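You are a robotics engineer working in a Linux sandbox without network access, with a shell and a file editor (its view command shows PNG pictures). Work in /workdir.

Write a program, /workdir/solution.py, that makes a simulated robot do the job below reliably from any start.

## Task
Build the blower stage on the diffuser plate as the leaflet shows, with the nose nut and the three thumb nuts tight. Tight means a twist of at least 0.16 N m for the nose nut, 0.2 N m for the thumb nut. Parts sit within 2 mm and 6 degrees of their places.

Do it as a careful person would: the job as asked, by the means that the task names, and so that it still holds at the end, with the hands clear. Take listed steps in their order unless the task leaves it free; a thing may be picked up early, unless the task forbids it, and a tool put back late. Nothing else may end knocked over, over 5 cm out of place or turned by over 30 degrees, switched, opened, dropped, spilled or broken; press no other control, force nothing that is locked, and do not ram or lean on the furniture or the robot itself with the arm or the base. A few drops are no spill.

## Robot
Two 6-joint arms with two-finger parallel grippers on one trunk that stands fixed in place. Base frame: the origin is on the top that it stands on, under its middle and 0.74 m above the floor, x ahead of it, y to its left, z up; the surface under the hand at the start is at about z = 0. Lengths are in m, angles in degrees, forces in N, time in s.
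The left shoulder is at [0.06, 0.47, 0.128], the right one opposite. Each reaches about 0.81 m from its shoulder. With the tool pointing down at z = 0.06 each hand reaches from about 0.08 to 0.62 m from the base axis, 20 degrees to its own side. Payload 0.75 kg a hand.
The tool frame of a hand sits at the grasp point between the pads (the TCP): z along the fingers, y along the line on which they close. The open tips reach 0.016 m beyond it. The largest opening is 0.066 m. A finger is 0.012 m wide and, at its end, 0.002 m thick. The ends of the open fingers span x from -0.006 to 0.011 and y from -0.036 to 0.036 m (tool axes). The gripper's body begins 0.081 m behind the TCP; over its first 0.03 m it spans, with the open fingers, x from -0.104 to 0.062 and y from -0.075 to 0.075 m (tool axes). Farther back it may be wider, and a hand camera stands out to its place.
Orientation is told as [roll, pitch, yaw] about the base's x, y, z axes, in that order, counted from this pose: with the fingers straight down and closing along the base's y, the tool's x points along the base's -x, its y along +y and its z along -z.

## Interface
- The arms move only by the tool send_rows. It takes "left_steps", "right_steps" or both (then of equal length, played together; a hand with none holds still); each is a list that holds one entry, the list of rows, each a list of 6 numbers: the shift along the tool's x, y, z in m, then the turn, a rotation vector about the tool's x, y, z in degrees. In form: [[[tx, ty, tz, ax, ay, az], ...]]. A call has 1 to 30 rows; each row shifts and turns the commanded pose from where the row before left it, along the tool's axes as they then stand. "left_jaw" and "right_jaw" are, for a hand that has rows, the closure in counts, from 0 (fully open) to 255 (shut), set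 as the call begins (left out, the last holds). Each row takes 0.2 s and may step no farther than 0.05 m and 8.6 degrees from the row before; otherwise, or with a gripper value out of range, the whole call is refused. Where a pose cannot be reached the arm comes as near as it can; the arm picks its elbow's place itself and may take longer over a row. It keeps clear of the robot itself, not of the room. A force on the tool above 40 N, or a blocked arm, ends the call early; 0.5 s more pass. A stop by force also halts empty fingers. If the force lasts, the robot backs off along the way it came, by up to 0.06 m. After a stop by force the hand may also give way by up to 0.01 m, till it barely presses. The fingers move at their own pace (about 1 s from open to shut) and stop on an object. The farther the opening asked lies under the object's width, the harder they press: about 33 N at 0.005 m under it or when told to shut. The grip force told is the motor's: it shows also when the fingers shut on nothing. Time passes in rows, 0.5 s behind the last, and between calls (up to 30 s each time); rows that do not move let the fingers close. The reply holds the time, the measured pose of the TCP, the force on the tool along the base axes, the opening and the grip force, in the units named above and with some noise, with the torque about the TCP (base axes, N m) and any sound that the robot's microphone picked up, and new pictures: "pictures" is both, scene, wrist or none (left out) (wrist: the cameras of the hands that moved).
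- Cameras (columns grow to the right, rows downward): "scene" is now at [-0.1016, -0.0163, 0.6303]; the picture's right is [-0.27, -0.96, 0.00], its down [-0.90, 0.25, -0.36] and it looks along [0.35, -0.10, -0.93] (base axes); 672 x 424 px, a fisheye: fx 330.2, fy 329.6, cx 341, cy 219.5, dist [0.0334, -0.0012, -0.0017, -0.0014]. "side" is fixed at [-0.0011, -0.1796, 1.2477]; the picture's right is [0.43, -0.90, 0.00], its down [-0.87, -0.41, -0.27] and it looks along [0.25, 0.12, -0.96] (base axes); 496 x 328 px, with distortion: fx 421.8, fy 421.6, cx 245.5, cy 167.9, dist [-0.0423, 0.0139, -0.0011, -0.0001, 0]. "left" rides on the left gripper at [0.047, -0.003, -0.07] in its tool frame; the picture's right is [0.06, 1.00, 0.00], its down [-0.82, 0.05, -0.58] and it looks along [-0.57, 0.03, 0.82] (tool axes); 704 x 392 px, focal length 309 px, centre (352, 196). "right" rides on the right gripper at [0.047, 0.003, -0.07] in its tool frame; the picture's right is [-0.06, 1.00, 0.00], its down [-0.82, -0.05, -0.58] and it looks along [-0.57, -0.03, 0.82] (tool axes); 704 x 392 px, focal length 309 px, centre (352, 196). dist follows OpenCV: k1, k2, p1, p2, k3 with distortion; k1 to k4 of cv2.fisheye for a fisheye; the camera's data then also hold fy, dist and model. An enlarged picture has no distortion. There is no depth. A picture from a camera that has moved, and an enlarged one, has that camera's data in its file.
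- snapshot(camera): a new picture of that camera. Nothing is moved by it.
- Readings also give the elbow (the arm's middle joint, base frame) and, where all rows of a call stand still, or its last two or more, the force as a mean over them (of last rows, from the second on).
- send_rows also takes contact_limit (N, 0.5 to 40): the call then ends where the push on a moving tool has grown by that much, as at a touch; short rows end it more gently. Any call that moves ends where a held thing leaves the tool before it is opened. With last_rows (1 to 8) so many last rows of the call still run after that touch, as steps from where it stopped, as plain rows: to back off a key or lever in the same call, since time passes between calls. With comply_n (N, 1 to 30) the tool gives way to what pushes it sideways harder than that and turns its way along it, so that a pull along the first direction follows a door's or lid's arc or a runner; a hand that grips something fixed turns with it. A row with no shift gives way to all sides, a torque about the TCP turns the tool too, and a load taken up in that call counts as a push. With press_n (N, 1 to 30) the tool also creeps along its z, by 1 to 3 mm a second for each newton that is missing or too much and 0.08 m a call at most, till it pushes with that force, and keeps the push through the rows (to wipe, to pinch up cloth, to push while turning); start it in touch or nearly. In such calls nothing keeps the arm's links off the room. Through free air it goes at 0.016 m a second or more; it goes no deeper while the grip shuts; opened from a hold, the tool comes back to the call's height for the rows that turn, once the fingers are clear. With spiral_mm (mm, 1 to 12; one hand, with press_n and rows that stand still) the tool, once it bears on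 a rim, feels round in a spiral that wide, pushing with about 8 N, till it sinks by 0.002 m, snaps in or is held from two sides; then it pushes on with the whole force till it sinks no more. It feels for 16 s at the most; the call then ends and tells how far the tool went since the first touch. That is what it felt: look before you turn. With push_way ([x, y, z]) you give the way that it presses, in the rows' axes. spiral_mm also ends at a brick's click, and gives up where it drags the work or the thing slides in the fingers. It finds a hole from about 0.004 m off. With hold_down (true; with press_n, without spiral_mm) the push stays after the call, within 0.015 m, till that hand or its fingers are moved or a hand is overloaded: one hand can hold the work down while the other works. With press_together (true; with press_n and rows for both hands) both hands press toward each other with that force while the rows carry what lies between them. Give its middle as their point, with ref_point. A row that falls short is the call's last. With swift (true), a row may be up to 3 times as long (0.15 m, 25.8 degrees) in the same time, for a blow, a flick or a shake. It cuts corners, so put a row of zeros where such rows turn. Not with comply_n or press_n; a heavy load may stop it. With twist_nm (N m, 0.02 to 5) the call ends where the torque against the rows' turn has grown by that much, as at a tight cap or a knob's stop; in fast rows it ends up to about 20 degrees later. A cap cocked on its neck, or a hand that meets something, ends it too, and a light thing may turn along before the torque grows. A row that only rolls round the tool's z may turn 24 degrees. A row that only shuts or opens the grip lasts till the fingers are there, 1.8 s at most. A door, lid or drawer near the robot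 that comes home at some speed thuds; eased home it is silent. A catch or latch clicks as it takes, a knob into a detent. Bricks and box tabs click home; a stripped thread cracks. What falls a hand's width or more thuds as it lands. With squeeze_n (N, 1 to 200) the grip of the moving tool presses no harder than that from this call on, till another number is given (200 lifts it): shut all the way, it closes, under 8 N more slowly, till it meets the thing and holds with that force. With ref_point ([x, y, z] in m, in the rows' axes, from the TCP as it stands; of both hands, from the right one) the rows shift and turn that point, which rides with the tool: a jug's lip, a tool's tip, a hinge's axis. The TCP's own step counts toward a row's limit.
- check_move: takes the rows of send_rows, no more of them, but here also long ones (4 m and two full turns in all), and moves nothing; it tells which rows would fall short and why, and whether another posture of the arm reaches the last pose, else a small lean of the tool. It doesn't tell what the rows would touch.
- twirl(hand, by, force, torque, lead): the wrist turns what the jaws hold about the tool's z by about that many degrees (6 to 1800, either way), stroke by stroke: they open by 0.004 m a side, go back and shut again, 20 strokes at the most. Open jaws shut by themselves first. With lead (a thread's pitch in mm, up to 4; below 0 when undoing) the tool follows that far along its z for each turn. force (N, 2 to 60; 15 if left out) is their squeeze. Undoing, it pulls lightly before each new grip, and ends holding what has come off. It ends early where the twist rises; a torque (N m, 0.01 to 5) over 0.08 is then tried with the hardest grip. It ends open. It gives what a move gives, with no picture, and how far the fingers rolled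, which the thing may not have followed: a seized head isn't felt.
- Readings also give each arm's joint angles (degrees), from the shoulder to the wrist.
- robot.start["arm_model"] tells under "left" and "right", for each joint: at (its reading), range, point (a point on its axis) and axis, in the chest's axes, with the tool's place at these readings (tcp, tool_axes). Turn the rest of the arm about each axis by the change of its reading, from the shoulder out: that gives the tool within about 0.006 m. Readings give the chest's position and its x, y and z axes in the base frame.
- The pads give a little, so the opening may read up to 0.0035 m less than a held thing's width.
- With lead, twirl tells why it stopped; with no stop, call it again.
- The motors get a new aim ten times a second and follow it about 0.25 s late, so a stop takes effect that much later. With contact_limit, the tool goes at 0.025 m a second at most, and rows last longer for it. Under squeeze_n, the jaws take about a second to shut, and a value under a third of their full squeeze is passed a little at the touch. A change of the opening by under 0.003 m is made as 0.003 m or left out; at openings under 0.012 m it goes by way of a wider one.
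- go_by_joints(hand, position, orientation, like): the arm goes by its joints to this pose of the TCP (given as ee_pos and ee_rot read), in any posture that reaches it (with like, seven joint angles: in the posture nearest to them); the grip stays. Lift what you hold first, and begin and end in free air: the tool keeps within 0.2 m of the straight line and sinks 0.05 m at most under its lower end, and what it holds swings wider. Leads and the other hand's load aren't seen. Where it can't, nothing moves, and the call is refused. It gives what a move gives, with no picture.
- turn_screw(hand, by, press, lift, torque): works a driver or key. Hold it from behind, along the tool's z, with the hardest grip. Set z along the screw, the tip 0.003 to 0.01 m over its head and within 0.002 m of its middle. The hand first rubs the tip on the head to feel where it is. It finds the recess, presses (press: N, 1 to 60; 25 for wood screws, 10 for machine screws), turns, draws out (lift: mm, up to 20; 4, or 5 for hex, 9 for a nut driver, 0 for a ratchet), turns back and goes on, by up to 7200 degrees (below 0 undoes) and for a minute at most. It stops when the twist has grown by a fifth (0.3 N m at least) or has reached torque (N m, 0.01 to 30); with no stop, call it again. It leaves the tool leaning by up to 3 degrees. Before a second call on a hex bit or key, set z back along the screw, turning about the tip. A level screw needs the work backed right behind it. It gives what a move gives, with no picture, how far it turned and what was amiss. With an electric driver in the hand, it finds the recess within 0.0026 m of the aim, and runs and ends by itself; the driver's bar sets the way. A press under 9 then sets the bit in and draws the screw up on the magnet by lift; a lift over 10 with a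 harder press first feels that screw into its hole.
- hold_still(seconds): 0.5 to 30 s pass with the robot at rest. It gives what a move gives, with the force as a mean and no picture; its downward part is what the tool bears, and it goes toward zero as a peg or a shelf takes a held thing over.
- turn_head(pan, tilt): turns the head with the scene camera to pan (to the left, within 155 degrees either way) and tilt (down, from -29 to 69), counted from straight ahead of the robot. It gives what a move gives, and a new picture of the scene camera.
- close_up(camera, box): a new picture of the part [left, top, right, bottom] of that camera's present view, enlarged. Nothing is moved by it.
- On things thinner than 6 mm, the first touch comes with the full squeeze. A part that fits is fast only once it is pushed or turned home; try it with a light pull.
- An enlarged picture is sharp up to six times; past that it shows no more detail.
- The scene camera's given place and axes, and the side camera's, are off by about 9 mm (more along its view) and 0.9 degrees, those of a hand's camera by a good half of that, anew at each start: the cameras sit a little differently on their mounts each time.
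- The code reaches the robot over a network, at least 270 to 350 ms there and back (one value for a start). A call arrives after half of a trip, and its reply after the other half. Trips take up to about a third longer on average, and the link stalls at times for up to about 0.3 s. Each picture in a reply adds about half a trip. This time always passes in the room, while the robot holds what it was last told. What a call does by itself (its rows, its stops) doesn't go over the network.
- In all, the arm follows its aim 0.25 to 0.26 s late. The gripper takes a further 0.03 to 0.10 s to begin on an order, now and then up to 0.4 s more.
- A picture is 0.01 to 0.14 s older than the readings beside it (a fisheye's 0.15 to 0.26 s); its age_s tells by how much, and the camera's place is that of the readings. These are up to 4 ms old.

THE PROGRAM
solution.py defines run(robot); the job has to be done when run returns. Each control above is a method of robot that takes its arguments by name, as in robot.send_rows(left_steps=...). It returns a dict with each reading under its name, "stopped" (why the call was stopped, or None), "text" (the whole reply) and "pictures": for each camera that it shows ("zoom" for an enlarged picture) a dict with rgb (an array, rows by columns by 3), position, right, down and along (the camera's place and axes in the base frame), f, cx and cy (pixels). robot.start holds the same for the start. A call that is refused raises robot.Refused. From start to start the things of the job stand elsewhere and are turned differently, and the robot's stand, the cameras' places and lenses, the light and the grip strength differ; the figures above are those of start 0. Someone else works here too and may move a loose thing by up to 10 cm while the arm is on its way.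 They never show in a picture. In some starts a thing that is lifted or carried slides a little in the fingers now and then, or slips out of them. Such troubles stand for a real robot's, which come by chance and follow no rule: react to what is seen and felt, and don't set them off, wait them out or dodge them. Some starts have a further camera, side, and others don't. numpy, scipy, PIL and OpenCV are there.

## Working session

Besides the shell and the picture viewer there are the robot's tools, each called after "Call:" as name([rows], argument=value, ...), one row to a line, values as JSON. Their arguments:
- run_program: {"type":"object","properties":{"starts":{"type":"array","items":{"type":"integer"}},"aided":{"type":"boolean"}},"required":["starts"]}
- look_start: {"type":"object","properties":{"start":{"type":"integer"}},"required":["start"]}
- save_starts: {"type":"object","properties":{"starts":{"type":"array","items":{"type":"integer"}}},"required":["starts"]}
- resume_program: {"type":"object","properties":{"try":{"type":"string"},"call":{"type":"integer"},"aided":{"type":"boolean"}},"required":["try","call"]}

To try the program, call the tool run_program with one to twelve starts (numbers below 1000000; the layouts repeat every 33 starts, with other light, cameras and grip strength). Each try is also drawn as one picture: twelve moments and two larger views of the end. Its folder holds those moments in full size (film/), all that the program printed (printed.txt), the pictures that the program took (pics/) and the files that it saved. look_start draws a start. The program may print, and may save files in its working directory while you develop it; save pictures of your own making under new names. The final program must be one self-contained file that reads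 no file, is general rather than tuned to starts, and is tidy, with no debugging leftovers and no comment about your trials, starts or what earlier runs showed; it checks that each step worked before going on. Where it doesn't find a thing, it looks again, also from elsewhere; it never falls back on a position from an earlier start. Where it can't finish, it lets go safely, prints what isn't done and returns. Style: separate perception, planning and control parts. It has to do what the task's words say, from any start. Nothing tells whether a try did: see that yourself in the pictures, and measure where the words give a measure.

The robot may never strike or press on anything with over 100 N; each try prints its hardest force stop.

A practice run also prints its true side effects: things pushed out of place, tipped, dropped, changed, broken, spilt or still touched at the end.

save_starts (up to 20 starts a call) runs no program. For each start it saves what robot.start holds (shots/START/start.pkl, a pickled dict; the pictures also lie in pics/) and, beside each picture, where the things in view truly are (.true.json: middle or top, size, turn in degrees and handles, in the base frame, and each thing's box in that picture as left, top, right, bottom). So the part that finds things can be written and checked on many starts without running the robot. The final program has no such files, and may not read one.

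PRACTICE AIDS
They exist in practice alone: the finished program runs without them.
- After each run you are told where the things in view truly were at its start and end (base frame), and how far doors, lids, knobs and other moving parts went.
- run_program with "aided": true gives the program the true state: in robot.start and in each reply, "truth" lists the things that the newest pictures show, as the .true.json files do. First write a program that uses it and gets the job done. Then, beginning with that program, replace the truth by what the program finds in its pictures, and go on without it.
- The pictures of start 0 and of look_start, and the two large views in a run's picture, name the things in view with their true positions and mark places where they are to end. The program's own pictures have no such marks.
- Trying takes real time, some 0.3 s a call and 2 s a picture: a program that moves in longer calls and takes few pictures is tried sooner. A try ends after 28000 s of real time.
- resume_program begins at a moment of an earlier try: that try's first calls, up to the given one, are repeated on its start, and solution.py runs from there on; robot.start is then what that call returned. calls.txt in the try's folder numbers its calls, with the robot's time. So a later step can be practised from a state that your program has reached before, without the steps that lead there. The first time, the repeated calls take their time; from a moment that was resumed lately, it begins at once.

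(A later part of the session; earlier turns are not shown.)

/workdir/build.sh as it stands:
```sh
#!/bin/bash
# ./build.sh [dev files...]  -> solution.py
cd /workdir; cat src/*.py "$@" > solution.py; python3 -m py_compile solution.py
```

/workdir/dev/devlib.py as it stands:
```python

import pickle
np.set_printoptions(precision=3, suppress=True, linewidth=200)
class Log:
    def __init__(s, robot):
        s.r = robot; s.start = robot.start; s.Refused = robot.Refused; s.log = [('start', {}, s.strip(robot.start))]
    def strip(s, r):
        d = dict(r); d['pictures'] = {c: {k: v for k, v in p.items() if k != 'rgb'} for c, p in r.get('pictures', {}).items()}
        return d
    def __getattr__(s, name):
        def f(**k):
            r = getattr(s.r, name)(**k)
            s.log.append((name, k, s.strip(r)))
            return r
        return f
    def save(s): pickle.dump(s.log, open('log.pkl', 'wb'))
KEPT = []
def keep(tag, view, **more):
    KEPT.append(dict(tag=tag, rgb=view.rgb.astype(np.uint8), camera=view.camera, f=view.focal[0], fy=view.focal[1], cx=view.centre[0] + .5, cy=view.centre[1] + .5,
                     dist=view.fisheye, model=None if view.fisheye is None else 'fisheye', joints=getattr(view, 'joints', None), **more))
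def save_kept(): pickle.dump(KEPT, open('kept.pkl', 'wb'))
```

```bash
cd /workdir && cat src/e_map.py; cat dev/wrap.py; cat dev/m_w.py; cat dev/plancheck.py
```

```text
# ======================================================================================
# Perception: the map of the bench.
# ======================================================================================

class Part:
    """A part at rest."""

    def __init__(self, kind, frame):
        self.kind, self.frame = kind, frame

    @property
    def upright(self):
        return is_upright(self.frame)

    @property
    def middle(self):
        return transform(self.frame, UP * self.kind.shape.height / 2)

    def bodies(self):
        shape = self.kind.shape
        return [transform(self.frame, tier) for tier in (shape.tiers if self.upright else [shape.hull])]


def footprints_overlap(first, second):
    outlines = [cv2.convexHull(np.float32(np.vstack(part.bodies())[:, :2] / MM)) for part in (first, second)]
    return cv2.intersectConvexConvex(*outlines)[0] > 0.2 * min(map(cv2.contourArea, outlines))


def greenness(logs):
    return logs[..., 1] - 0.6 * logs[..., 0] - 0.4 * logs[..., 2]


def mat_coloured(logs):
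    return (greenness(logs) > 0.09) & (logs.argmax(-1) == 1) & (abs(logs[..., 0] - logs[..., 2]) < 0.3)


def find_mat(view):
    """The outline of the mat that covers the bench, or None."""
    xs, ys = np.arange(-0.6, 0.7, 4 * MM), np.arange(-0.9, 0.9, 4 * MM)
    pixels = view.project(np.stack(np.broadcast_arrays(xs[None], ys[:, None], 0.0), -1))
    green = mat_coloured(np.log(view.sample(cv2.GaussianBlur(view.rgb, (0, 0), 1), pixels) + 6))
    green = cv2.morphologyEx(green.astype(np.uint8), cv2.MORPH_OPEN, np.ones((7, 7)))
    patches = [patch for patch in cv2.findContours(green, cv2.RETR_EXTERNAL, cv2.CHAIN_APPROX_SIMPLE)[0]
               if cv2.contourArea(patch) > 1500]
    if not patches:
        return None
    corners = cv2.boxPoints(cv2.minAreaRect(np.vstack(patches)))
    return np.c_[corners * 4 * MM + [xs[0], ys[0]], np.zeros(4)]


def find_leaflet(view, tolerance):
    """The pose of the middle of the leaflet's foot, with x pointing behind it. None if its width is not right."""
    xs, ys = np.arange(0.11, 0.42, 2 * MM), np.arange(-0.6, 0.6, 2 * MM)
    pixels = view.project(np.stack(np.broadcast_arrays(xs[None], ys[:, None], 0.0), -1))
    darkest = view.sample(view.rgb.min(2), pixels)
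    white = (darkest > (np.median(darkest[:, :25]) + np.percentile(darkest, 95)) / 2).astype(np.uint8)
    white &= 1 - view.sample(view.covered([circle(PLATE_RADIUS, PLATE_TOP, 24)], 2), pixels)
    count, labels, stats, _ = cv2.connectedComponentsWithStats(white)
    if count < 2:
        return None
    sheet = labels == 1 + np.argmax(stats[1:, cv2.CC_STAT_AREA])
    front = np.c_[xs[sheet.argmax(1)], ys][sheet.any(1)]
    best = np.zeros(len(front), bool)
    for yaw in np.arange(-30, 30, 0.5) * DEG:
        depths = front @ heading(yaw)[:2]
        near = abs(depths[:, None] - depths[::5]) < 3 * MM
        if near.sum(0).max() > best.sum():
            best, turn = near[:, near.sum(0).argmax()], yaw
    ends = front[best][[0, -1]]
    if abs(np.linalg.norm(ends[1] - ends[0]) - LEAFLET_WIDTH) > tolerance:
        return None
    return pose(rot_z(turn), [*ends.mean(0), 0])


def outside(view, pieces, frame, pixels):
    """How many pixels each of these lies outside of a shape's silhouette."""
    distances = []
    for piece in pieces:
        projected = view.project(transform(frame, piece))
        corners = projected[cv2.convexHull(projected.astype(np.float32), returnPoints=False)[:, 0]]
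        normals = unit(np.roll(corners, -1, 0) - corners)[:, ::-1] * [1, -1]
        distances.append((pixels @ normals.T - (corners * normals).sum(1)).max(1))
    return np.min(distances, 0)


def fit_silhouette(view, kind, attitude, outline, centre):
    """Lays a resting part over the outline of a patch. Gives its pose, and the misfit in pixels."""
    shape = kind.shape
    middle = transform(attitude, shape.pieces[0].mean(0))
    spot = view.ground(centre, middle[2]) * [1, 1, 0]

    def frame_of(values):
        return pose(rot_z(values[2]), spot + [values[0], values[1], 0]) @ pose(None, -middle * [1, 1, 0]) @ attitude

    def misfit(values):
        return outside(view, shape.pieces, frame_of(values), outline) - values[3]

    def cost(values):
        return math.sqrt(np.mean(np.minimum(misfit(values) ** 2, (2 * scale) ** 2)) + 0.3 * values[3] ** 2)

    scale = 1 + 0.02 * shape.radius / MM * view.pixels_per_mm(spot)
    period = 120 if kind is SHROUD else 360 if kind is VANE or is_lying(attitude) else 1
    starts = sorted((np.array([0, 0, yaw * DEG, 0.0]) for yaw in range(0, period, 15)),
                    key=lambda values: np.abs(misfit(values)).mean())
    chosen, fits = [], []
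    for values in starts:
        if len(chosen) < 6 and all(abs(wrap(values[2] - other[2], period * DEG)) > period * DEG / 9 for other in chosen):
            chosen.append(values)
    for values in chosen:
        spread = np.array([0.05, 0.05, 20 if period > 1 else 1e-4, 0.3])
        for width in (3 * scale, scale):
            values = solve_edges(misfit, values, spread, width)[0]
        fits.append(values)
    best = min(fits, key=cost)
    return frame_of(best), cost(best) / scale


class Patch:
    """Pixels of one colour family that stand out from the mat."""

    def __init__(self, view, family, pixels, contour, logs, blind):
        self.mask = cv2.fillPoly(np.zeros_like(pixels), [contour if family == "blue" else cv2.convexHull(contour)], 1)
        outline = cv2.findContours(self.mask, cv2.RETR_EXTERNAL, cv2.CHAIN_APPROX_NONE)[0][0][:, 0]
        free = cv2.dilate(blind, np.ones((5, 5)))[outline[:, 1], outline[:, 0]] == 0
        self.outline, self.whole = outline[free][::1 + free.sum() // 120].astype(float), free.mean()
        self.box, self.centre = np.r_[outline.min(0), outline.max(0)], outline.mean(0)
        self.spot = view.ground(self.centre, 0.01)
        self.detail, self.steepness = view.pixels_per_mm(self.spot), unit(view.eye - self.spot)[2]
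        self.area = self.mask.sum() * (MM / self.detail) ** 2
        self.colour = family
        if family == "warm":
            red, green, blue = np.median(logs[(self.mask & pixels if (self.mask & pixels).any() else self.mask) > 0], 0)
            self.colour = "brass" if red - green < 0.5 else "orange" if green - blue > 0.2 else "red"

    def candidates(self):
        """The kinds of part that the patch might be."""
        if self.whole < 0.6 or self.steepness < 0.55:
            return []
        return [kind for kind in KINDS if kind.colour == self.colour
                and (0.2 if kind is VANE else 0.9) < self.area / kind.shape.radius ** 2 < 11]


def find_patches(view, hidden):
    """The warm, blue and grey patches on the mat, and a mask of the bare mat."""
    logs = np.log(cv2.GaussianBlur(view.rgb, (0, 0), 0.7) + 6)
    mat = mat_coloured(logs) & (hidden == 0)
    if mat.sum() < 2000:
        return [], np.zeros_like(mat)
    typical = np.median(logs[mat], 0)
    logs -= typical
    light = logs.mean(2)
    mat &= light > -0.8
    span = (int(50 * view.pixels_per_mm(view.ground(view.centre, 0))) | 1,) * 2
    around = cv2.blur(light * mat, span) / (cv2.blur(mat.astype(np.float32), span) + 0.02)
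    warm, blue = logs[..., 0] - logs[..., 2] > 0.42, logs[..., 2] - logs[..., 0] > 0.36
    labels = cv2.connectedComponents((warm | (view.rgb[..., 0] > 225) & (hidden == 0)).astype(np.uint8))[1]
    tinted = np.bincount(labels[warm], minlength=labels.max() + 1) > 0.3 * np.bincount(labels.ravel())
    warm, coloured = tinted[labels], warm
    grey = ((-greenness(logs) > 0.62 * greenness(typical)) | (light < around - 0.6)) & ~warm & ~blue
    blind, patches = np.pad(hidden[1:-1, 1:-1], 1, constant_values=1), []
    for family, mask in (("blue", blue), ("warm", warm), ("grey", grey)):
        pixels = cv2.morphologyEx((mask & (blind == 0)).astype(np.uint8), cv2.MORPH_OPEN, np.ones((3, 3)))
        pixels = cv2.morphologyEx(pixels, cv2.MORPH_CLOSE, np.ones((3, 3)))
        for contour in cv2.findContours(pixels, cv2.RETR_EXTERNAL, cv2.CHAIN_APPROX_NONE)[0]:
            detail = view.pixels_per_mm(view.ground(contour[0, 0], 0.01))
            if cv2.contourArea(cv2.convexHull(contour)) > max(25, 80 * detail ** 2):
                patches.append(Patch(view, family, pixels & (coloured | ~warm), contour, logs, blind))
        for patch in patches:
            blind = blind | cv2.dilate(patch.mask, np.ones((3, 3)))
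    return patches, (blind == 0) & ~(warm | blue | grey)


def identify(view, patch, hidden, tumbled):
    """The part that a patch is, or None. Parts are expected upright, unless their kind is among the tumbled."""
    best, least = None, 0.33
    for kind in patch.candidates():
        for attitude in kind.attitudes:
            frame, misfit = fit_silhouette(view, kind, attitude, patch.outline, patch.centre)
            if misfit < 1.9:
                turn = 5 * DEG if patch.colour in ("brass", "red", "blue") or is_lying(attitude) else 0
                fit = refit_resting(view, kind.shape, frame, hidden, 9 * MM, turn)
                score = fit.share - 0.1 * misfit - 0.2 * (not is_upright(attitude) and kind not in tumbled)
                if score > least:
                    best, least = Part(kind, fit.frame), score
    return best


class Bench:
    """What is known to stand where."""

    SHARP = 1.9

    def __init__(self, base, mat, leaflet):
        self.base, self.mat, self.leaflet = base, mat, leaflet
        self.loose, self.seated, self.tumbled = [], [], {NOSE_NUT}

    def free_seats(self, kind):
        taken = [part.frame[:3, 3] for part in self.seated if part.kind is kind]
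        return [seat for seat in kind.seats if all(np.linalg.norm(seat[:3, 3] - place) > 0.01 for place in taken)]

    def loose_ones(self, kind):
        return [part for part in self.loose if part.kind is kind]

    def lacks(self, kind):
        return len(self.loose_ones(kind)) < len(self.free_seats(kind))

    def robot_bodies(self):
        return [transform(self.base, drum(radius, height) + [x, y, 0]) for x, y, radius, height in ROBOT_POSTS]

    def room_from_robot(self, tool, opening):
        """How far a hand keeps from the robot's feet and mast."""
        x, y, radius, height = ROBOT_POSTS.T
        tool = inverse(self.base) @ tool
        if (np.hypot(tool[0, 3] - x, tool[1, 3] - y) - radius).min() > 0.2:
            return 0.1
        points = transform(tool, np.vstack([HAND_CLOUD, finger_cloud(opening)])[::3])[..., None]
        return np.maximum(np.hypot(points[:, 0] - x, points[:, 1] - y) - radius, points[:, 2] - height).min()

    def fixed_bodies(self):
        return (PLATE_BODIES + [transform(self.leaflet, slab) for slab in LEAFLET_SLABS]
                + [body for part in self.seated for body in part.bodies()])

    def on_mat(self, points, margin):
        outline = self.mat[:, :2].astype(np.float32)
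        return np.array([cv2.pointPolygonTest(outline, (x, y), True) > margin for x, y in points[:, :2]])

    def hidden(self, view, hand):
        """A mask of the pixels in which the mat can't be seen."""
        return (view.covered(hand, 2, 0.8 * MM) | view.covered(self.fixed_bodies(), 1, 2 * MM)
                | view.covered(self.robot_bodies(), 1, 4 * MM) | (1 - view.covered([self.mat])))

    def enter(self, part):
        """Puts a part on the map, in place of those that it would overlap."""
        self.loose = [other for other in self.loose if not footprints_overlap(part, other)] + [part]

    def mask_of_parts(self, view):
        return view.covered([body for part in self.loose for body in part.bodies()], 1, 4 * MM) > 0

    def explains(self, view, patch):
        return (patch.mask & self.mask_of_parts(view)).sum() > 0.75 * patch.mask.sum()

    def update(self, view, hand):
        """Takes in a picture. Gives the patches that need a closer look, and a mask of the bare mat."""
        hidden = self.hidden(view, hand)
        patches, bare = find_patches(view, hidden)
        for part in list(self.loose):
            outline = view.covered([transform(part.frame, piece) for piece in part.kind.shape.pieces]) > 0
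            shown = (outline & (hidden == 0)).sum()
            expected = 0.4 * (part.kind.shape.radius / MM * view.pixels_per_mm(part.middle)) ** 2
            if shown > max(60, expected, 0.6 * outline.sum()) and (outline & bare).sum() > 0.93 * shown:
                self.loose.remove(part)
        doubts = []
        for patch in patches:
            if not patch.candidates() or self.explains(view, patch):
                continue
            if patch.detail < self.SHARP and max(patch.box[2:] - patch.box[:2]) < 150:
                doubts.append(patch)
            elif part := identify(view, patch, hidden, self.tumbled):
                self.enter(part)
        return doubts, bare

# ---- dev logging wrappers
import time as _time
LINES = []
def say(*a):
    LINES.append(f"{ROBOT.clock():6.0f} #{len(ROBOT.log) - 1} " + ' '.join(str(x) for x in a))
def rel(A, B): return (step_between(A, B) / ([MM] * 3 + [DEG] * 3)).round(1)
def _clock(s):
    for n, k, r in reversed(s.log):
        if isinstance(r, dict) and 'clock' in r: return r['clock']
Log.clock = _clock
def hook(cls, name, after=None, before=None):
    f = getattr(cls, name)
    def g(*a, **k):
        if before: before(*a, **k)
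        r = f(*a, **k)
        if after: after(r, *a, **k)
        return r
    setattr(cls, name, g)
def ghook(name, after):
    f = globals()[name]
    def g(*a, **k):
        r = f(*a, **k); after(r, *a, **k); return r
    globals()[name] = g
def pstate(parts): return [(KINDS.index(p.kind), p.frame.copy(), 0) for p in parts]
def state(j):
    return dict(base=j.bench.base, mat=j.bench.mat, leaflet=j.bench.leaflet, loose=pstate(j.bench.loose), seated=pstate(j.bench.seated), busy=j.busy,
                load=j.load and (KINDS.index(j.load[0]), j.load[1]), call=len(ROBOT.log) - 1,
                arms={s: dict(rough=a.model.rough_base, unknowns=a.model.unknowns, sightings=list(a.model.sightings), mounts=list(a.mounts), aim=a.aim, shoulder=a.shoulder) for s, a in j.arms.items()})
STATES = []
def checkpoint(j, tag): STATES.append((tag, state(j)))
def _kv(v, arm, picture):
    keep('view', v, side=arm.side, opening=arm.opening, call=len(ROBOT.log) - 1, tool=arm.model.tool(v.joints), state=len(STATES), loose=pstate(JOB.bench.loose), load=JOB.load and (KINDS.index(JOB.load[0]), JOB.load[1])); v.k = KEPT[-1]
hook(Arm, '_view', _kv)
def _fit(tag):
    def f(r, view, kind, *a, **k):
        if hasattr(view, 'k'): view.k.setdefault('fits', []).append((tag, [i for i, x in enumerate(KINDS) if kind in (x, x.shape, x.showing)][0], r.frame, r.share))
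        LAST[tag] = r
    return f
LAST = {}
ghook('refit_resting', _fit('rest')); ghook('fit_held', _fit('held'))
ghook('identify', lambda r, view, patch, hidden, t: say('  id', patch.colour, f'{patch.detail:.1f}', (patch.spot[:2] / MM).round(), r and (r.kind.name, round(tilt_of(r.frame) / DEG)), 'v', len(KEPT) - 1))
hook(Eyes, 'sight_plate', lambda r, e, arm, view, load=None: load and say('  sight', r, r and rel(arm.model.sightings[-1][1], LAST['c0'])[:3], r and rel(arm.model.sightings[-1][1], view.camera)[:3]), lambda e, arm, view, load=None: LAST.update(c0=view.camera))
hook(Eyes, 'confirm', lambda r, e, arm, view, part: say('  confirm', [round(float(f[3]), 2) for f in view.k['fits'][-3:]], rel(LAST['p0'], part.frame), 'v', len(KEPT) - 1), lambda e, arm, view, part: LAST.update(p0=part.frame))
hook(Eyes, 'measure_held', lambda r, e, arm, kind, held: say('  held', round(LAST['held'].share, 2), rel(held, r), 'v', len(KEPT) - 1))
hook(Eyes, 'look_at_seat', lambda r, e, arm, view, part: say('  seated', round(r, 2), rel(part.frame, LAST['rest'].frame), 'v', len(KEPT) - 1))
hook(Job, 'regrip', None, lambda j, arm, kind, place: LAST.update(goal=pose(None, place)))
def _co(j, m):
    checkpoint(j, m.part.kind.name); say('MOVE', len(STATES) - 1, m.part.kind.name, m.side, 'lean', round(m.lean / DEG), 'spin', round(m.spin / DEG), 'w', round(m.width / MM), 'from', (m.part.frame[:2, 3] / MM).round(), 'to', (m.goal[:3, 3] / MM).round(), 'cost', round(m.cost, 1))
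hook(Job, 'carry_out', None, _co)
hook(Job, 'enter', None, lambda j, arm, seat, top: LAST.update(goal=raised(seat, top - seat[2, 3])))
def _sink(r, arm, held, height, slack, force):
    if force > 3.5 and JOB.load: say('  sink', LAST['s0'][:3], '->', rel(LAST['goal'], arm.tool @ held), 'aim', round((height - LAST['goal'][2, 3]) / MM, 1))
hook(Arm, 'sink', _sink, lambda arm, held, *a: LAST.update(s0=rel(LAST.get('goal', np.eye(4)), arm.tool @ held)))
hook(Job, 'pick', lambda r, j, arm, m: say('  picked', j.load and round(arm.opening / MM, 1), j.load and round(j.load[1][2, 3] / MM - 15.5, 1), 'elbow', round(arm.joints[2] / DEG)))
hook(Job, 'search', lambda r, j, kinds, n: n and say('searched', n, [len(j.bench.loose_ones(k)) for k in KINDS]), lambda j, kinds, n: n and checkpoint(j, 'search'))
def _tr(j, t):
    if 'work is over' in str(t): return
    say('TROUBLE', t); print(LINES[-1][:130]); LAST['n'] = LAST.get('n', 0) + 1
    if LAST['n'] > globals().get('MAXTR', 99): raise SystemError('dev abort')
hook(Job, 'recover', None, _tr)
def dump():
    ROBOT.save(); pickle.dump(STATES, open('states.pkl', 'wb')); open('lines.txt', 'w').write('\n'.join(LINES) + '\n')
    for k in KEPT: k['rgb'] = cv2.imencode('.jpg', k['rgb'], [cv2.IMWRITE_JPEG_QUALITY, 97, cv2.IMWRITE_JPEG_SAMPLING_FACTOR, cv2.IMWRITE_JPEG_SAMPLING_FACTOR_444])[1]
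    save_kept()
def restore(robot, S):
    r = robot.hold_still(seconds=0.5); robot.start = dict(r, pictures={}, arm_model={s: dict(point=[0, a['shoulder'][:3, 3] - r['chest position']]) for s, a in S['arms'].items()})
    j = Job(robot); j.bench = j.eyes.bench = Bench(S['base'], S['mat'], S['leaflet']); j.busy = S['busy']; j.load = S['load'] and (KINDS[S['load'][0]], S['load'][1])
    j.bench.loose, j.bench.seated = ([Part(KINDS[k], f) for k, f, d in S[n]] for n in ('loose', 'seated'))
    for s, a in j.arms.items():
        A = S['arms'][s]; a.model = ArmModel(s, A['rough']); a.model._adopt(A['unknowns']); a.model.sightings = A['sightings']; a.mounts = A['mounts']; a.aim = A['aim']
    return j
final_run = run
def run(robot):
    global ROBOT, JOB
    ROBOT = Log(robot); t0 = _time.time()
    try:
        JOB = restore(ROBOT, RESUME) if 'RESUME' in globals() else Job(ROBOT)
        main(JOB)
    except Exception:
        import traceback; say(traceback.format_exc()); print(traceback.format_exc()[-600:])
    finally:
        print('clock', ROBOT.clock(), 'calls', len(ROBOT.log), 'pics', len(KEPT), 'real', round(_time.time() - t0), 'cpu', round(_time.process_time()), 'seated', JOB.bench and len(JOB.bench.seated)); dump()
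def _roll(r, arm, opening, angle, *a, **k):
    rp = arm.reply; s = arm.side; p = transform(inverse(arm.tool), [*LAST['goal'][:2, 3], arm.tool[2, 3] - .015]) / MM
    snd = [l for l in rp['text'].split('\n') if not l.startswith(('left', 'right', 'chest', 'head', 'clock'))]
    t = f"{arm.joints[5] / DEG:.0f}:{arm.twist:.2f}:{p[0]:.1f}" + (str(snd) if snd else '')
    if opening == 0 and LINES[-1].startswith('r') : LINES[-1] += ' ' + t
    elif opening == 0: LINES.append(f"r {rp['clock']:.0f} #{len(ROBOT.log) - 1} z{arm.tool[2, 3] / MM - 15.5:.1f} y{p[1]:.1f} tilt{180 - tilt_of(arm.tool) / DEG:.1f} el{arm.joints[2] / DEG:.0f} op{arm.opening / MM:.1f} {rp[s + '_grasp_force']}N " + t)
    else: LINES[-1] = ' ' + LINES[-1]
hook(Arm, 'roll', _roll)
hook(Arm, 'holds_fast', lambda r, a: say('  fast', r, [round(x[2][a.side + '_ee_pos'][2] / MM, 1) for x in ROBOT.log[-4:]]))
MAXTR = 12
def main(j):
    try: j.build()
    except Trouble as t: say('GIVEN UP', t); print(LINES[-1][:150])
    j.clear_away(); print(j.left_to_do())
exec(open('/workdir/dev/kept.py').read())
import json,time
PL=pickle.load(open('/workdir/dev/plates.pkl','rb'))
def layout(s):
    P=np.r_[np.round(np.array(PL[s][0])[:2],2),0]; base=pose(None,-P); T={}
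    for f in glob.glob(f'/workdir/shots/{s}/pics/*.true.json'):
        d=json.load(open(f)); d=d['things'] if isinstance(d,dict) else d
        for t in d: T[tuple(t['centre'])]=t
    B=Bench(base,box((-388,460),(-650,650),(0,))[[0,1,3,2]],pickle.load(open('/workdir/dev/leaflets.pkl','rb'))[s])
    for t in T.values():
        k=[k for k in KINDS if t['name'].endswith(k.name)]
        if not k: continue
        k=k[0]; c=(np.array(t['centre'])-P)*[1,1,0]; yaw=t.get('yaw',0)*DEG+(90*DEG if k is SHROUD else 0)
        B.loose.append(Part(k,pose(rot_z(yaw),c)@k.attitudes[k is NOSE_NUT]))
    M={h:ArmModel(h,base@pose(None,[.06,.47 if h=='left' else -.47,.128])) for h in('left','right')}
    return B,M,P
if __name__=='__main__':
  for s in map(int,sys.argv[1:]):
    B,M,P=layout(s); out=[]; t0=time.time(); rng=np.random.default_rng(s)
    for k,n,y in((NOSE_NUT,1,1),(THUMB_NUT,3,-1)):
        while len(B.loose_ones(k))<n:
            c=np.array([rng.uniform(.05,.5),y*rng.uniform(0,.55),0])-P
            if Relief(B).height(c+circle(.025,0,8),2).max()==0: B.loose.append(Part(k,pose(rot_z(rng.uniform(0,6.3)),c)@k.attitudes[k is NOSE_NUT]))
    for k in KINDS:
        o=[]
        for n in range(30):
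            if not B.free_seats(k) or not B.loose_ones(k): break
            m=Planner(B,M,[]).plan(k)
            if m is None: o.append('NONE'); break
            o.append(f"{m.side[0]}{m.lean/DEG:.0f}{'w' if m.width!=k.width else ''}{'' if m.seats else '>'}:{m.cost:.0f}")
            B.loose.remove(m.part); (B.seated if m.seats else B.loose).append(Part(k,m.goal))
        out.append(k.name.split()[-1][:4]+' '+' '.join(o))
    print(s,P[:2],round(time.time()-t0),' | '.join(out),flush=True)
```

```bash
cd /workdir && nproc && python3 -m pyflakes --version; (for g in "0 1 2 3 4 5 6 7" "8 9 10 11 12 13 14 15" "16 17 18 19 20 21 22 23" "24 25 26 27 28 29 30 31 32"; do OMP_NUM_THREADS=1 timeout 550 python3 dev/plancheck.py $g > /tmp/pc_${g%% *}.txt 2>&1 & done; wait; cat /tmp/pc_0.txt /tmp/pc_8.txt /tmp/pc_16.txt /tmp/pc_24.txt | cut -c1-260)
```

```text
2
0 [0.31 0.  ] 18 vane r0:0 l0:0 l0:0 l0:0 l-3:0 l0:0 l0:3 l0:5 r12:8 | coll l12:4 | seal l0:3 | impe l-3:0 | nut l22>:10 l0:0 | slee r0:0 r-12:1 r12:1 | shro r0:0 | nut r0:0 r0>:4 l0:0 r0:6
1 [ 0.31 -0.1 ] 22 vane r0:0 r0:0 l-7:0 r0:0 r12:1 r-3:2 l-3:3 l0w>:7 r0:3 l22w>:11 r0:3 | coll l22:3 | seal l-19:5 | impe l-26:3 | nut l22>:10 r0:0 | slee r0:0 r0:0 r12:4 | shro r0:0 | nut r0:0 r0:0 r0:5
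2 [ 0.31 -0.05] 22 vane r0:0 l0:0 l0:0 l0:0 l-7:0 l-12:1 l-7:3 l-19:6 l0w>:7 r0:3 | coll l-12:1 | seal l-7:3 | impe l-12:1 | nut l0>:21 r22>:10 r0:0 | slee r0:0 r12:1 | shro r0:0 | nut r0:0 r0:0 r0:5
3 [ 0.31 -0.1 ] 24 vane r0:0 l-3:0 r-3:0 r-12:1 r-26:3 l-7:3 l0>:4 r0:0 l0>:7 r0:3 r0>:32 r0:3 | coll l22:3 | seal r-3:3 | impe l-26:3 | nut l22>:10 r0:0 | slee r0:0 r0:0 r0:0 | shro r0:0 | nut r0:0 r0:0 r12>:7 r0:0
4 [0.31 0.  ] 17 vane r0:0 l0:0 l0:0 r0:0 l0:0 l0:0 l-7:3 l-7:5 l12>:8 r0:3 | coll l0:0 | seal l12:4 | impe l-3:0 | nut l0>:21 l22>:10 l0:0 | slee l0:0 r0:0 r12:1 | shro r0:0 | nut r0:0 r0>:4 l0:0 r0:9
5 [0.31 0.  ] 26 vane l0:0 l0:0 l0:0 l-3:0 l0:0 l0:5 l12w>:5 r0:0 r12w>:9 r0:3 l0w>:32 l0:3 | coll l12:2 | seal l0:3 | impe l-3:0 | nut l0>:21 r22>:10 r0:0 | slee r0:0 r-12:1 r12:1 | shro r0:0 | nut r0:0 r0>:4 l0:0 r0:6
6 [ 0.31 -0.1 ] 23 vane r0:0 l-7:0 r0:2 l-3:3 l-26:3 r22:4 l0w>:4 r0:0 l0w>:4 r0:0 l0>:7 r0:3 | coll l22:3 | seal l-19:4 | impe l-26:3 | nut l22>:10 r0:0 | slee r0:0 r0:0 r12:3 | shro r0:0 | nut r0:0 r0:0 r0:0
7 [ 0.31 -0.1 ] 11 vane r0:0 r0:0 r-3:0 l-7:0 r-12:1 l-3:3 l-26:3 l0w>:7 r0:3 l12>:10 r0:3 | coll r0:0 | seal l-19:4 | impe r-7:0 | nut l22>:10 r0:0 | slee r0:0 r12:6 | shro r0:0 | nut r0:0 r0:0 r0:0
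8 [ 0.31 -0.1 ] 26 vane r0:0 r0:0 l-7:0 r12:1 l-3:3 l-26:3 l0w>:7 r0:3 l12>:8 r0:3 l22>:10 r-3:3 | coll l-19:3 | seal l-19:5 | impe l-26:3 | nut r22>:15 r0:0 | slee r0:0 r0:0 | shro r0:0 | nut r0:0 l0:1 r0:1
9 [ 0.26 -0.1 ] 16 vane l0:0 l0:0 r-7:0 r12:1 r12:1 r12:2 l-19:3 l-3:3 l0w>:7 r0:3 | coll l-19:2 | seal l-12:4 | impe l-19:2 | nut l22>:10 r0:0 | slee r0:0 r0:0 r-12:1 | shro r0:0 | nut r0:0 r0:0 r0:0
10 [ 0.31 -0.1 ] 31 vane r0:0 l-7:0 r0:0 r12:1 l-3:3 l0w>:4 r0:0 l0w>:4 r0:0 l-26:6 l0w>:7 r0:3 | coll r0:0 | seal l-19:5 | impe l-26:3 | nut l22>:12 r0:0 | slee r0:0 r0:0 r-19:3 | shro r0:0 | nut r0:0 r0:0 r0:5
11 [0.31 0.  ] 13 vane r0:0 l0:0 l0:0 r0:0 l0:0 r0:0 l0:3 l0:3 l12>:8 r0:3 | coll l0:0 | seal l0:3 | impe l-3:0 | nut l22>:10 l0:0 | slee r0:0 r-12:1 r12:3 | shro r0:0 | nut r0:0 l0:3 r0:6
12 [ 0.31 -0.1 ] 17 vane r0:0 l-3:0 l12:1 r-3:1 l-7:3 l-26:4 r0:5 l0w>:7 r0:3 l0w>:7 r0:3 | coll l22:3 | seal l-19:4 | impe l-26:3 | nut l22>:11 r0:0 | slee r0:0 r12:1 r12:1 | shro r0:0 | nut r0:0 r0:0 r0:0
13 [0.31 0.  ] 10 vane l0:0 l0:0 l0:0 l-3:0 l0:0 l-12:1 l0:3 l0:3 l12:4 | coll l0:0 | seal l0:3 | impe l12:2 | nut l22>:10 l0:0 | slee r0:0 r-12:1 r12:1 | shro r0:0 | nut r0:0 r0>:4 l0:0 r0:6
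14 [ 0.26 -0.05] 17 vane l0:0 l0:0 l0:0 l-7:0 r12:1 r-7:3 l0:3 l12w>:8 l0:3 l-19>:33 r0:3 | coll l-3:0 | seal l0:3 | impe l-7:0 | nut l22>:10 r0:0 | slee r0:0 l0:0 r12:1 | shro r0:0 | nut r0:0 r0:0 r0:0
15 [ 0.31 -0.1 ] 22 vane r0:0 l-7:0 r-7:0 l-3:3 l-26:4 r-19:5 l0w>:7 r0:3 l0w>:7 r0:3 l12>:11 r0:3 | coll l22:3 | seal l22:5 | impe r-3:0 | nut l22>:10 r0:0 | slee r0:0 r-7:0 r12:2 | shro r0:0 | nut r0:0 r0:0 r0:1
16 [ 0.31 -0.1 ] 21 vane r0:0 l-3:0 r0:0 r0:0 r0:0 r-12:1 l-7:3 l0w>:7 r0:3 l12w>:8 r0:3 | coll l-19:3 | seal r-12:4 | impe l-26:3 | nut l22>:10 r0:0 | slee r0:0 r0:0 r-12:2 | shro r0:0 | nut r0:0 r0:0 r0:0
17 [ 0.31 -0.1 ] 32 vane r0:0 r0:0 l-7:0 r0:0 r-19:2 l-3:3 l0w>:4 r0:0 l0w>:7 r0:3 l-19>:33 r0:3 | coll l22:8 | seal l-19:5 | impe l-26:3 | nut l0>:21 r22>:10 r0:0 | slee r0:0 r0:0 r-12:2 | shro r0:0 | nut r0:0 r0:0 r0:1
18 [0.31 0.1 ] 21 vane l0:0 l0:0 l0:0 l0:0 l0:0 l0:0 l12:1 l12w>:8 l0:3 l22:8 | coll l0:0 | seal l0:3 | impe l0:0 | nut l22>:10 l0:0 | slee r0:0 l-7:0 | shro r-26:3 | nut r0:0 l0:0 r0>:4 l0:0
19 [ 0.31 -0.05] 22 vane r0:0 l0:0 l0:0 r0:0 l0:0 r0:0 r0:7 l0w>:7 r0:3 l-12>:8 r0:3 | coll l-12:1 | seal l-7:3 | impe l-12:1 | nut l22>:10 r0:0 | slee r0:0 r0:0 r12:1 | shro r0:0 | nut r0:0 r0:0 r22>:7 r0:0
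20 [ 0.31 -0.05] 17 vane l0:0 r0:0 l0:0 l-12:2 r-7:2 l0:3 l-7:3 l0w>:7 r0:3 r12w>:8 r0:3 | coll l-12:1 | seal l-7:3 | impe l-12:1 | nut l22>:10 r0:0 | slee r0:0 r0:0 l-19:5 | shro r0:0 | nut r0:0 r0:0 r12>:9 r0:0
21 [ 0.26 -0.05] 18 vane r0:0 l0:0 l0:0 l-7:0 l-12:2 l-19:3 l22:6 l12w>:8 l0:3 r12w>:9 r0:3 | coll l-7:0 | seal l0:3 | impe l-7:0 | nut l22>:10 r0:0 | slee r0:0 l0:1 r12:2 | shro r0:0 | nut r0:0 r0:0 r0:0
22 [0.31 0.1 ] 11 vane l0:0 l0:0 l0:0 l0:0 l0:0 l0:0 l0:0 l0:3 l0:5 | coll l0:0 | seal l12:4 | impe l0:0 | nut l22>:10 l0:0 | slee l0:0 r0:0 l22:11 | shro r22:3 | nut l0:0 r0:0 r0>:4 l0:0
23 [ 0.26 -0.05] 18 vane l0:0 l0:0 l0:0 l-7:0 l-12:1 l-7:3 l12>:5 r-12:1 l22:6 l12w>:9 r-7:3 | coll l-3:0 | seal l0:3 | impe l-7:0 | nut l22>:10 r0:0 | slee r0:0 r0:0 r0:1 | shro r0:0 | nut r0:0 r0:0 r0:0
24 [ 0.31 -0.05] 17 vane r0:0 l0:0 l0:0 l0:0 l-7:0 l-12:1 l-7:3 l-19:5 r0w>:7 r0:3 | coll l-12:1 | seal l-7:3 | impe l-12:1 | nut l22>:10 r0:0 | slee r0:0 l0:0 r0:0 | shro r0:0 | nut r0:0 r0:0 l-26>:7 r0:0
25 [0.31 0.1 ] 23 vane l0:0 l0:0 l0:0 l0:0 l0:0 l0:0 l0:0 l12w>:8 l0:3 l0w>:9 l0:3 | coll l0:0 | seal l0:3 | impe l0:0 | nut r22>:12 l0:0 | slee l0:0 r0:0 l0:0 | shro r22:3 | nut r0:0 r0>:4 l0:0 r0>:4 l0:0
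26 [ 0.31 -0.  ] 17 vane l0:0 l0:0 r-3:0 l0:0 l-3:0 l0:0 l0:3 l0:3 l0>:7 r0:3 | coll r0:0 | seal r0:3 | impe l-3:0 | nut l22>:10 l0:0 | slee r0:0 r-12:1 r12:1 | shro r0:0 | nut r0:0 r0>:4 l0:0 r0:6
27 [ 0.31 -0.1 ] 19 vane r0:0 r0:0 l-3:0 l12:1 r12:1 l-7:3 l-26:3 l0>:7 r0:3 l0>:7 r0:3 | coll r-3:0 | seal l-19:5 | impe r-19:2 | nut l22>:10 r0:0 | slee r0:0 r0:0 r0:0 | shro r0:0 | nut r0:0 r0:0 r0:1
28 [0.31 0.1 ] 15 vane l0:0 l0:0 l0:0 l0:0 l0:0 l0:0 l12:1 l12:4 l-19w>:10 l0:3 | coll l0:0 | seal l0:3 | impe l0:0 | nut l22>:12 l0:0 | slee l0:0 r0:0 r12>:5 l0:0 | shro r-26:3 | nut r0:0 l0:4 r0>:4 l0:0
29 [ 0.31 -0.1 ] 16 vane r0:0 r0:0 r0:0 l-7:0 r22:2 l-3:3 l-26:4 r-12:7 l12w>:11 r0:3 | coll l22:3 | seal r12:4 | impe l-26:3 | nut l22>:10 r0:0 | slee r0:0 l0:0 r0:1 | shro r0:0 | nut r0:0 r0:0 r0:0
30 [ 0.31 -0.1 ] 24 vane l-3:0 r-7:0 r12:1 l-7:3 l-26:3 l0w>:4 r0:0 l0>:7 r0:3 l0>:7 r0:3 l0w>:9 r0:3 | coll l22:3 | seal r-7:3 | impe r0:1 | nut l22>:10 r0:0 | slee r0:0 r0:0 r0:0 | shro r0:0 | nut r0:0 r0:0 r0:2
31 [ 0.31 -0.1 ] 25 vane r0:0 r0:0 r0:0 l-7:0 r-19:2 l-3:3 l0w>:4 r0:0 l0w>:7 r0:3 l12>:8 r0:3 | coll l22:3 | seal l-19:5 | impe l-26:3 | nut l12>:21 r22>:10 r0:0 | slee r0:0 r-7:0 r12:1 | shro r0:0 | nut r0:0 r0:0 r0:1
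32 [0.31 0.  ] 13 vane l0:0 l0:0 l0:0 l-3:0 r0:0 r-7:2 r0:3 l0w>:7 l0:3 r12>:10 l0:3 | coll l0:0 | seal l0:3 | impe l-3:0 | nut l12>:21 r22>:10 r0:0 | slee r0:0 l12:1 r12:4 | shro r0:0 | nut r0:0 r0>:4 l0:0 r0:6
python3.13: No module named pyflakes
```

```bash
cd /workdir && cat > dev/lint.py <<'EOF'
import dis, builtins, ast, sys, re, glob
src=''.join(open(f).read() for f in sorted(glob.glob('/workdir/src/*.py')))
code=compile(src,'s','exec'); G={}; exec(code,G)
def walk(c):
    for i in dis.get_instructions(c):
        if i.opname=='LOAD_GLOBAL' and i.argval not in G and not hasattr(builtins,i.argval): print('undefined',i.argval,c.co_name)
    for k in c.co_consts:
        if hasattr(k,'co_code'): walk(k)
walk(code)
tree=ast.parse(src)
defs={n.name for n in ast.walk(tree) if isinstance(n,(ast.FunctionDef,ast.ClassDef))}|{k for k in G if k.isupper()}
for d in sorted(defs):
    if len(re.findall(r'\b'+d+r'\b',src))<2 and not d.startswith('__') and d!='run': print('unused',d)
stored={n.attr for n in ast.walk(tree) if isinstance(n,ast.Attribute) and isinstance(n.ctx,ast.Store)}
loaded={n.attr for n in ast.walk(tree) if isinstance(n,ast.Attribute) and isinstance(n.ctx,ast.Load)}
print('stored, never read',stored-loaded)
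import numpy as np, cv2, math
print('unknown attrs',sorted(a for a in loaded-stored-defs if not any(hasattr(o,a) for o in (np,np.ndarray,cv2,math,list,dict,str,set,np.linalg))))
for n in ast.walk(tree):
    if isinstance(n,ast.FunctionDef):
        names=[x for x in ast.walk(n) if isinstance(x,ast.Name)]
        ld={x.id for x in names if isinstance(x.ctx,ast.Load)}
        for v in {x.id for x in names if isinstance(x.ctx,ast.Store)}|{a.arg for a in n.args.args}:
            if v not in ld and v not in('_','self'): print('unused local',n.name,v)
print('lines',src.count('\n'),'long',[i+1 for i,l in enumerate(src.split('\n')) if len(l)>120])
EOF
python3 dev/lint.py; ./build.sh dev/devlib.py dev/wrap.py dev/m_w.py; cp -r src bak/src_036
```

```text
stored, never read {'sigma'}
unknown attrs ['CELL', 'CORNER', 'FLOOR', 'MARGINS', 'OFFSETS', 'ROOMY', 'Refused', 'SHARP', 'SIZE', 'SPREAD', 'STAGE', 'TIGHT', 'WIDE', 'as_euler', 'as_matrix', 'as_rotvec', 'cached_property', 'check_move', 'equations', 'from_euler', 'from_matrix', 'go_by_joints', 'hold_still', 'lru_cache', 'send_rows', 'start', 'turn_head', 'vertices', 'x']
lines 2220 long [239, 908, 1178, 1415, 2014, 2068, 2073]
```

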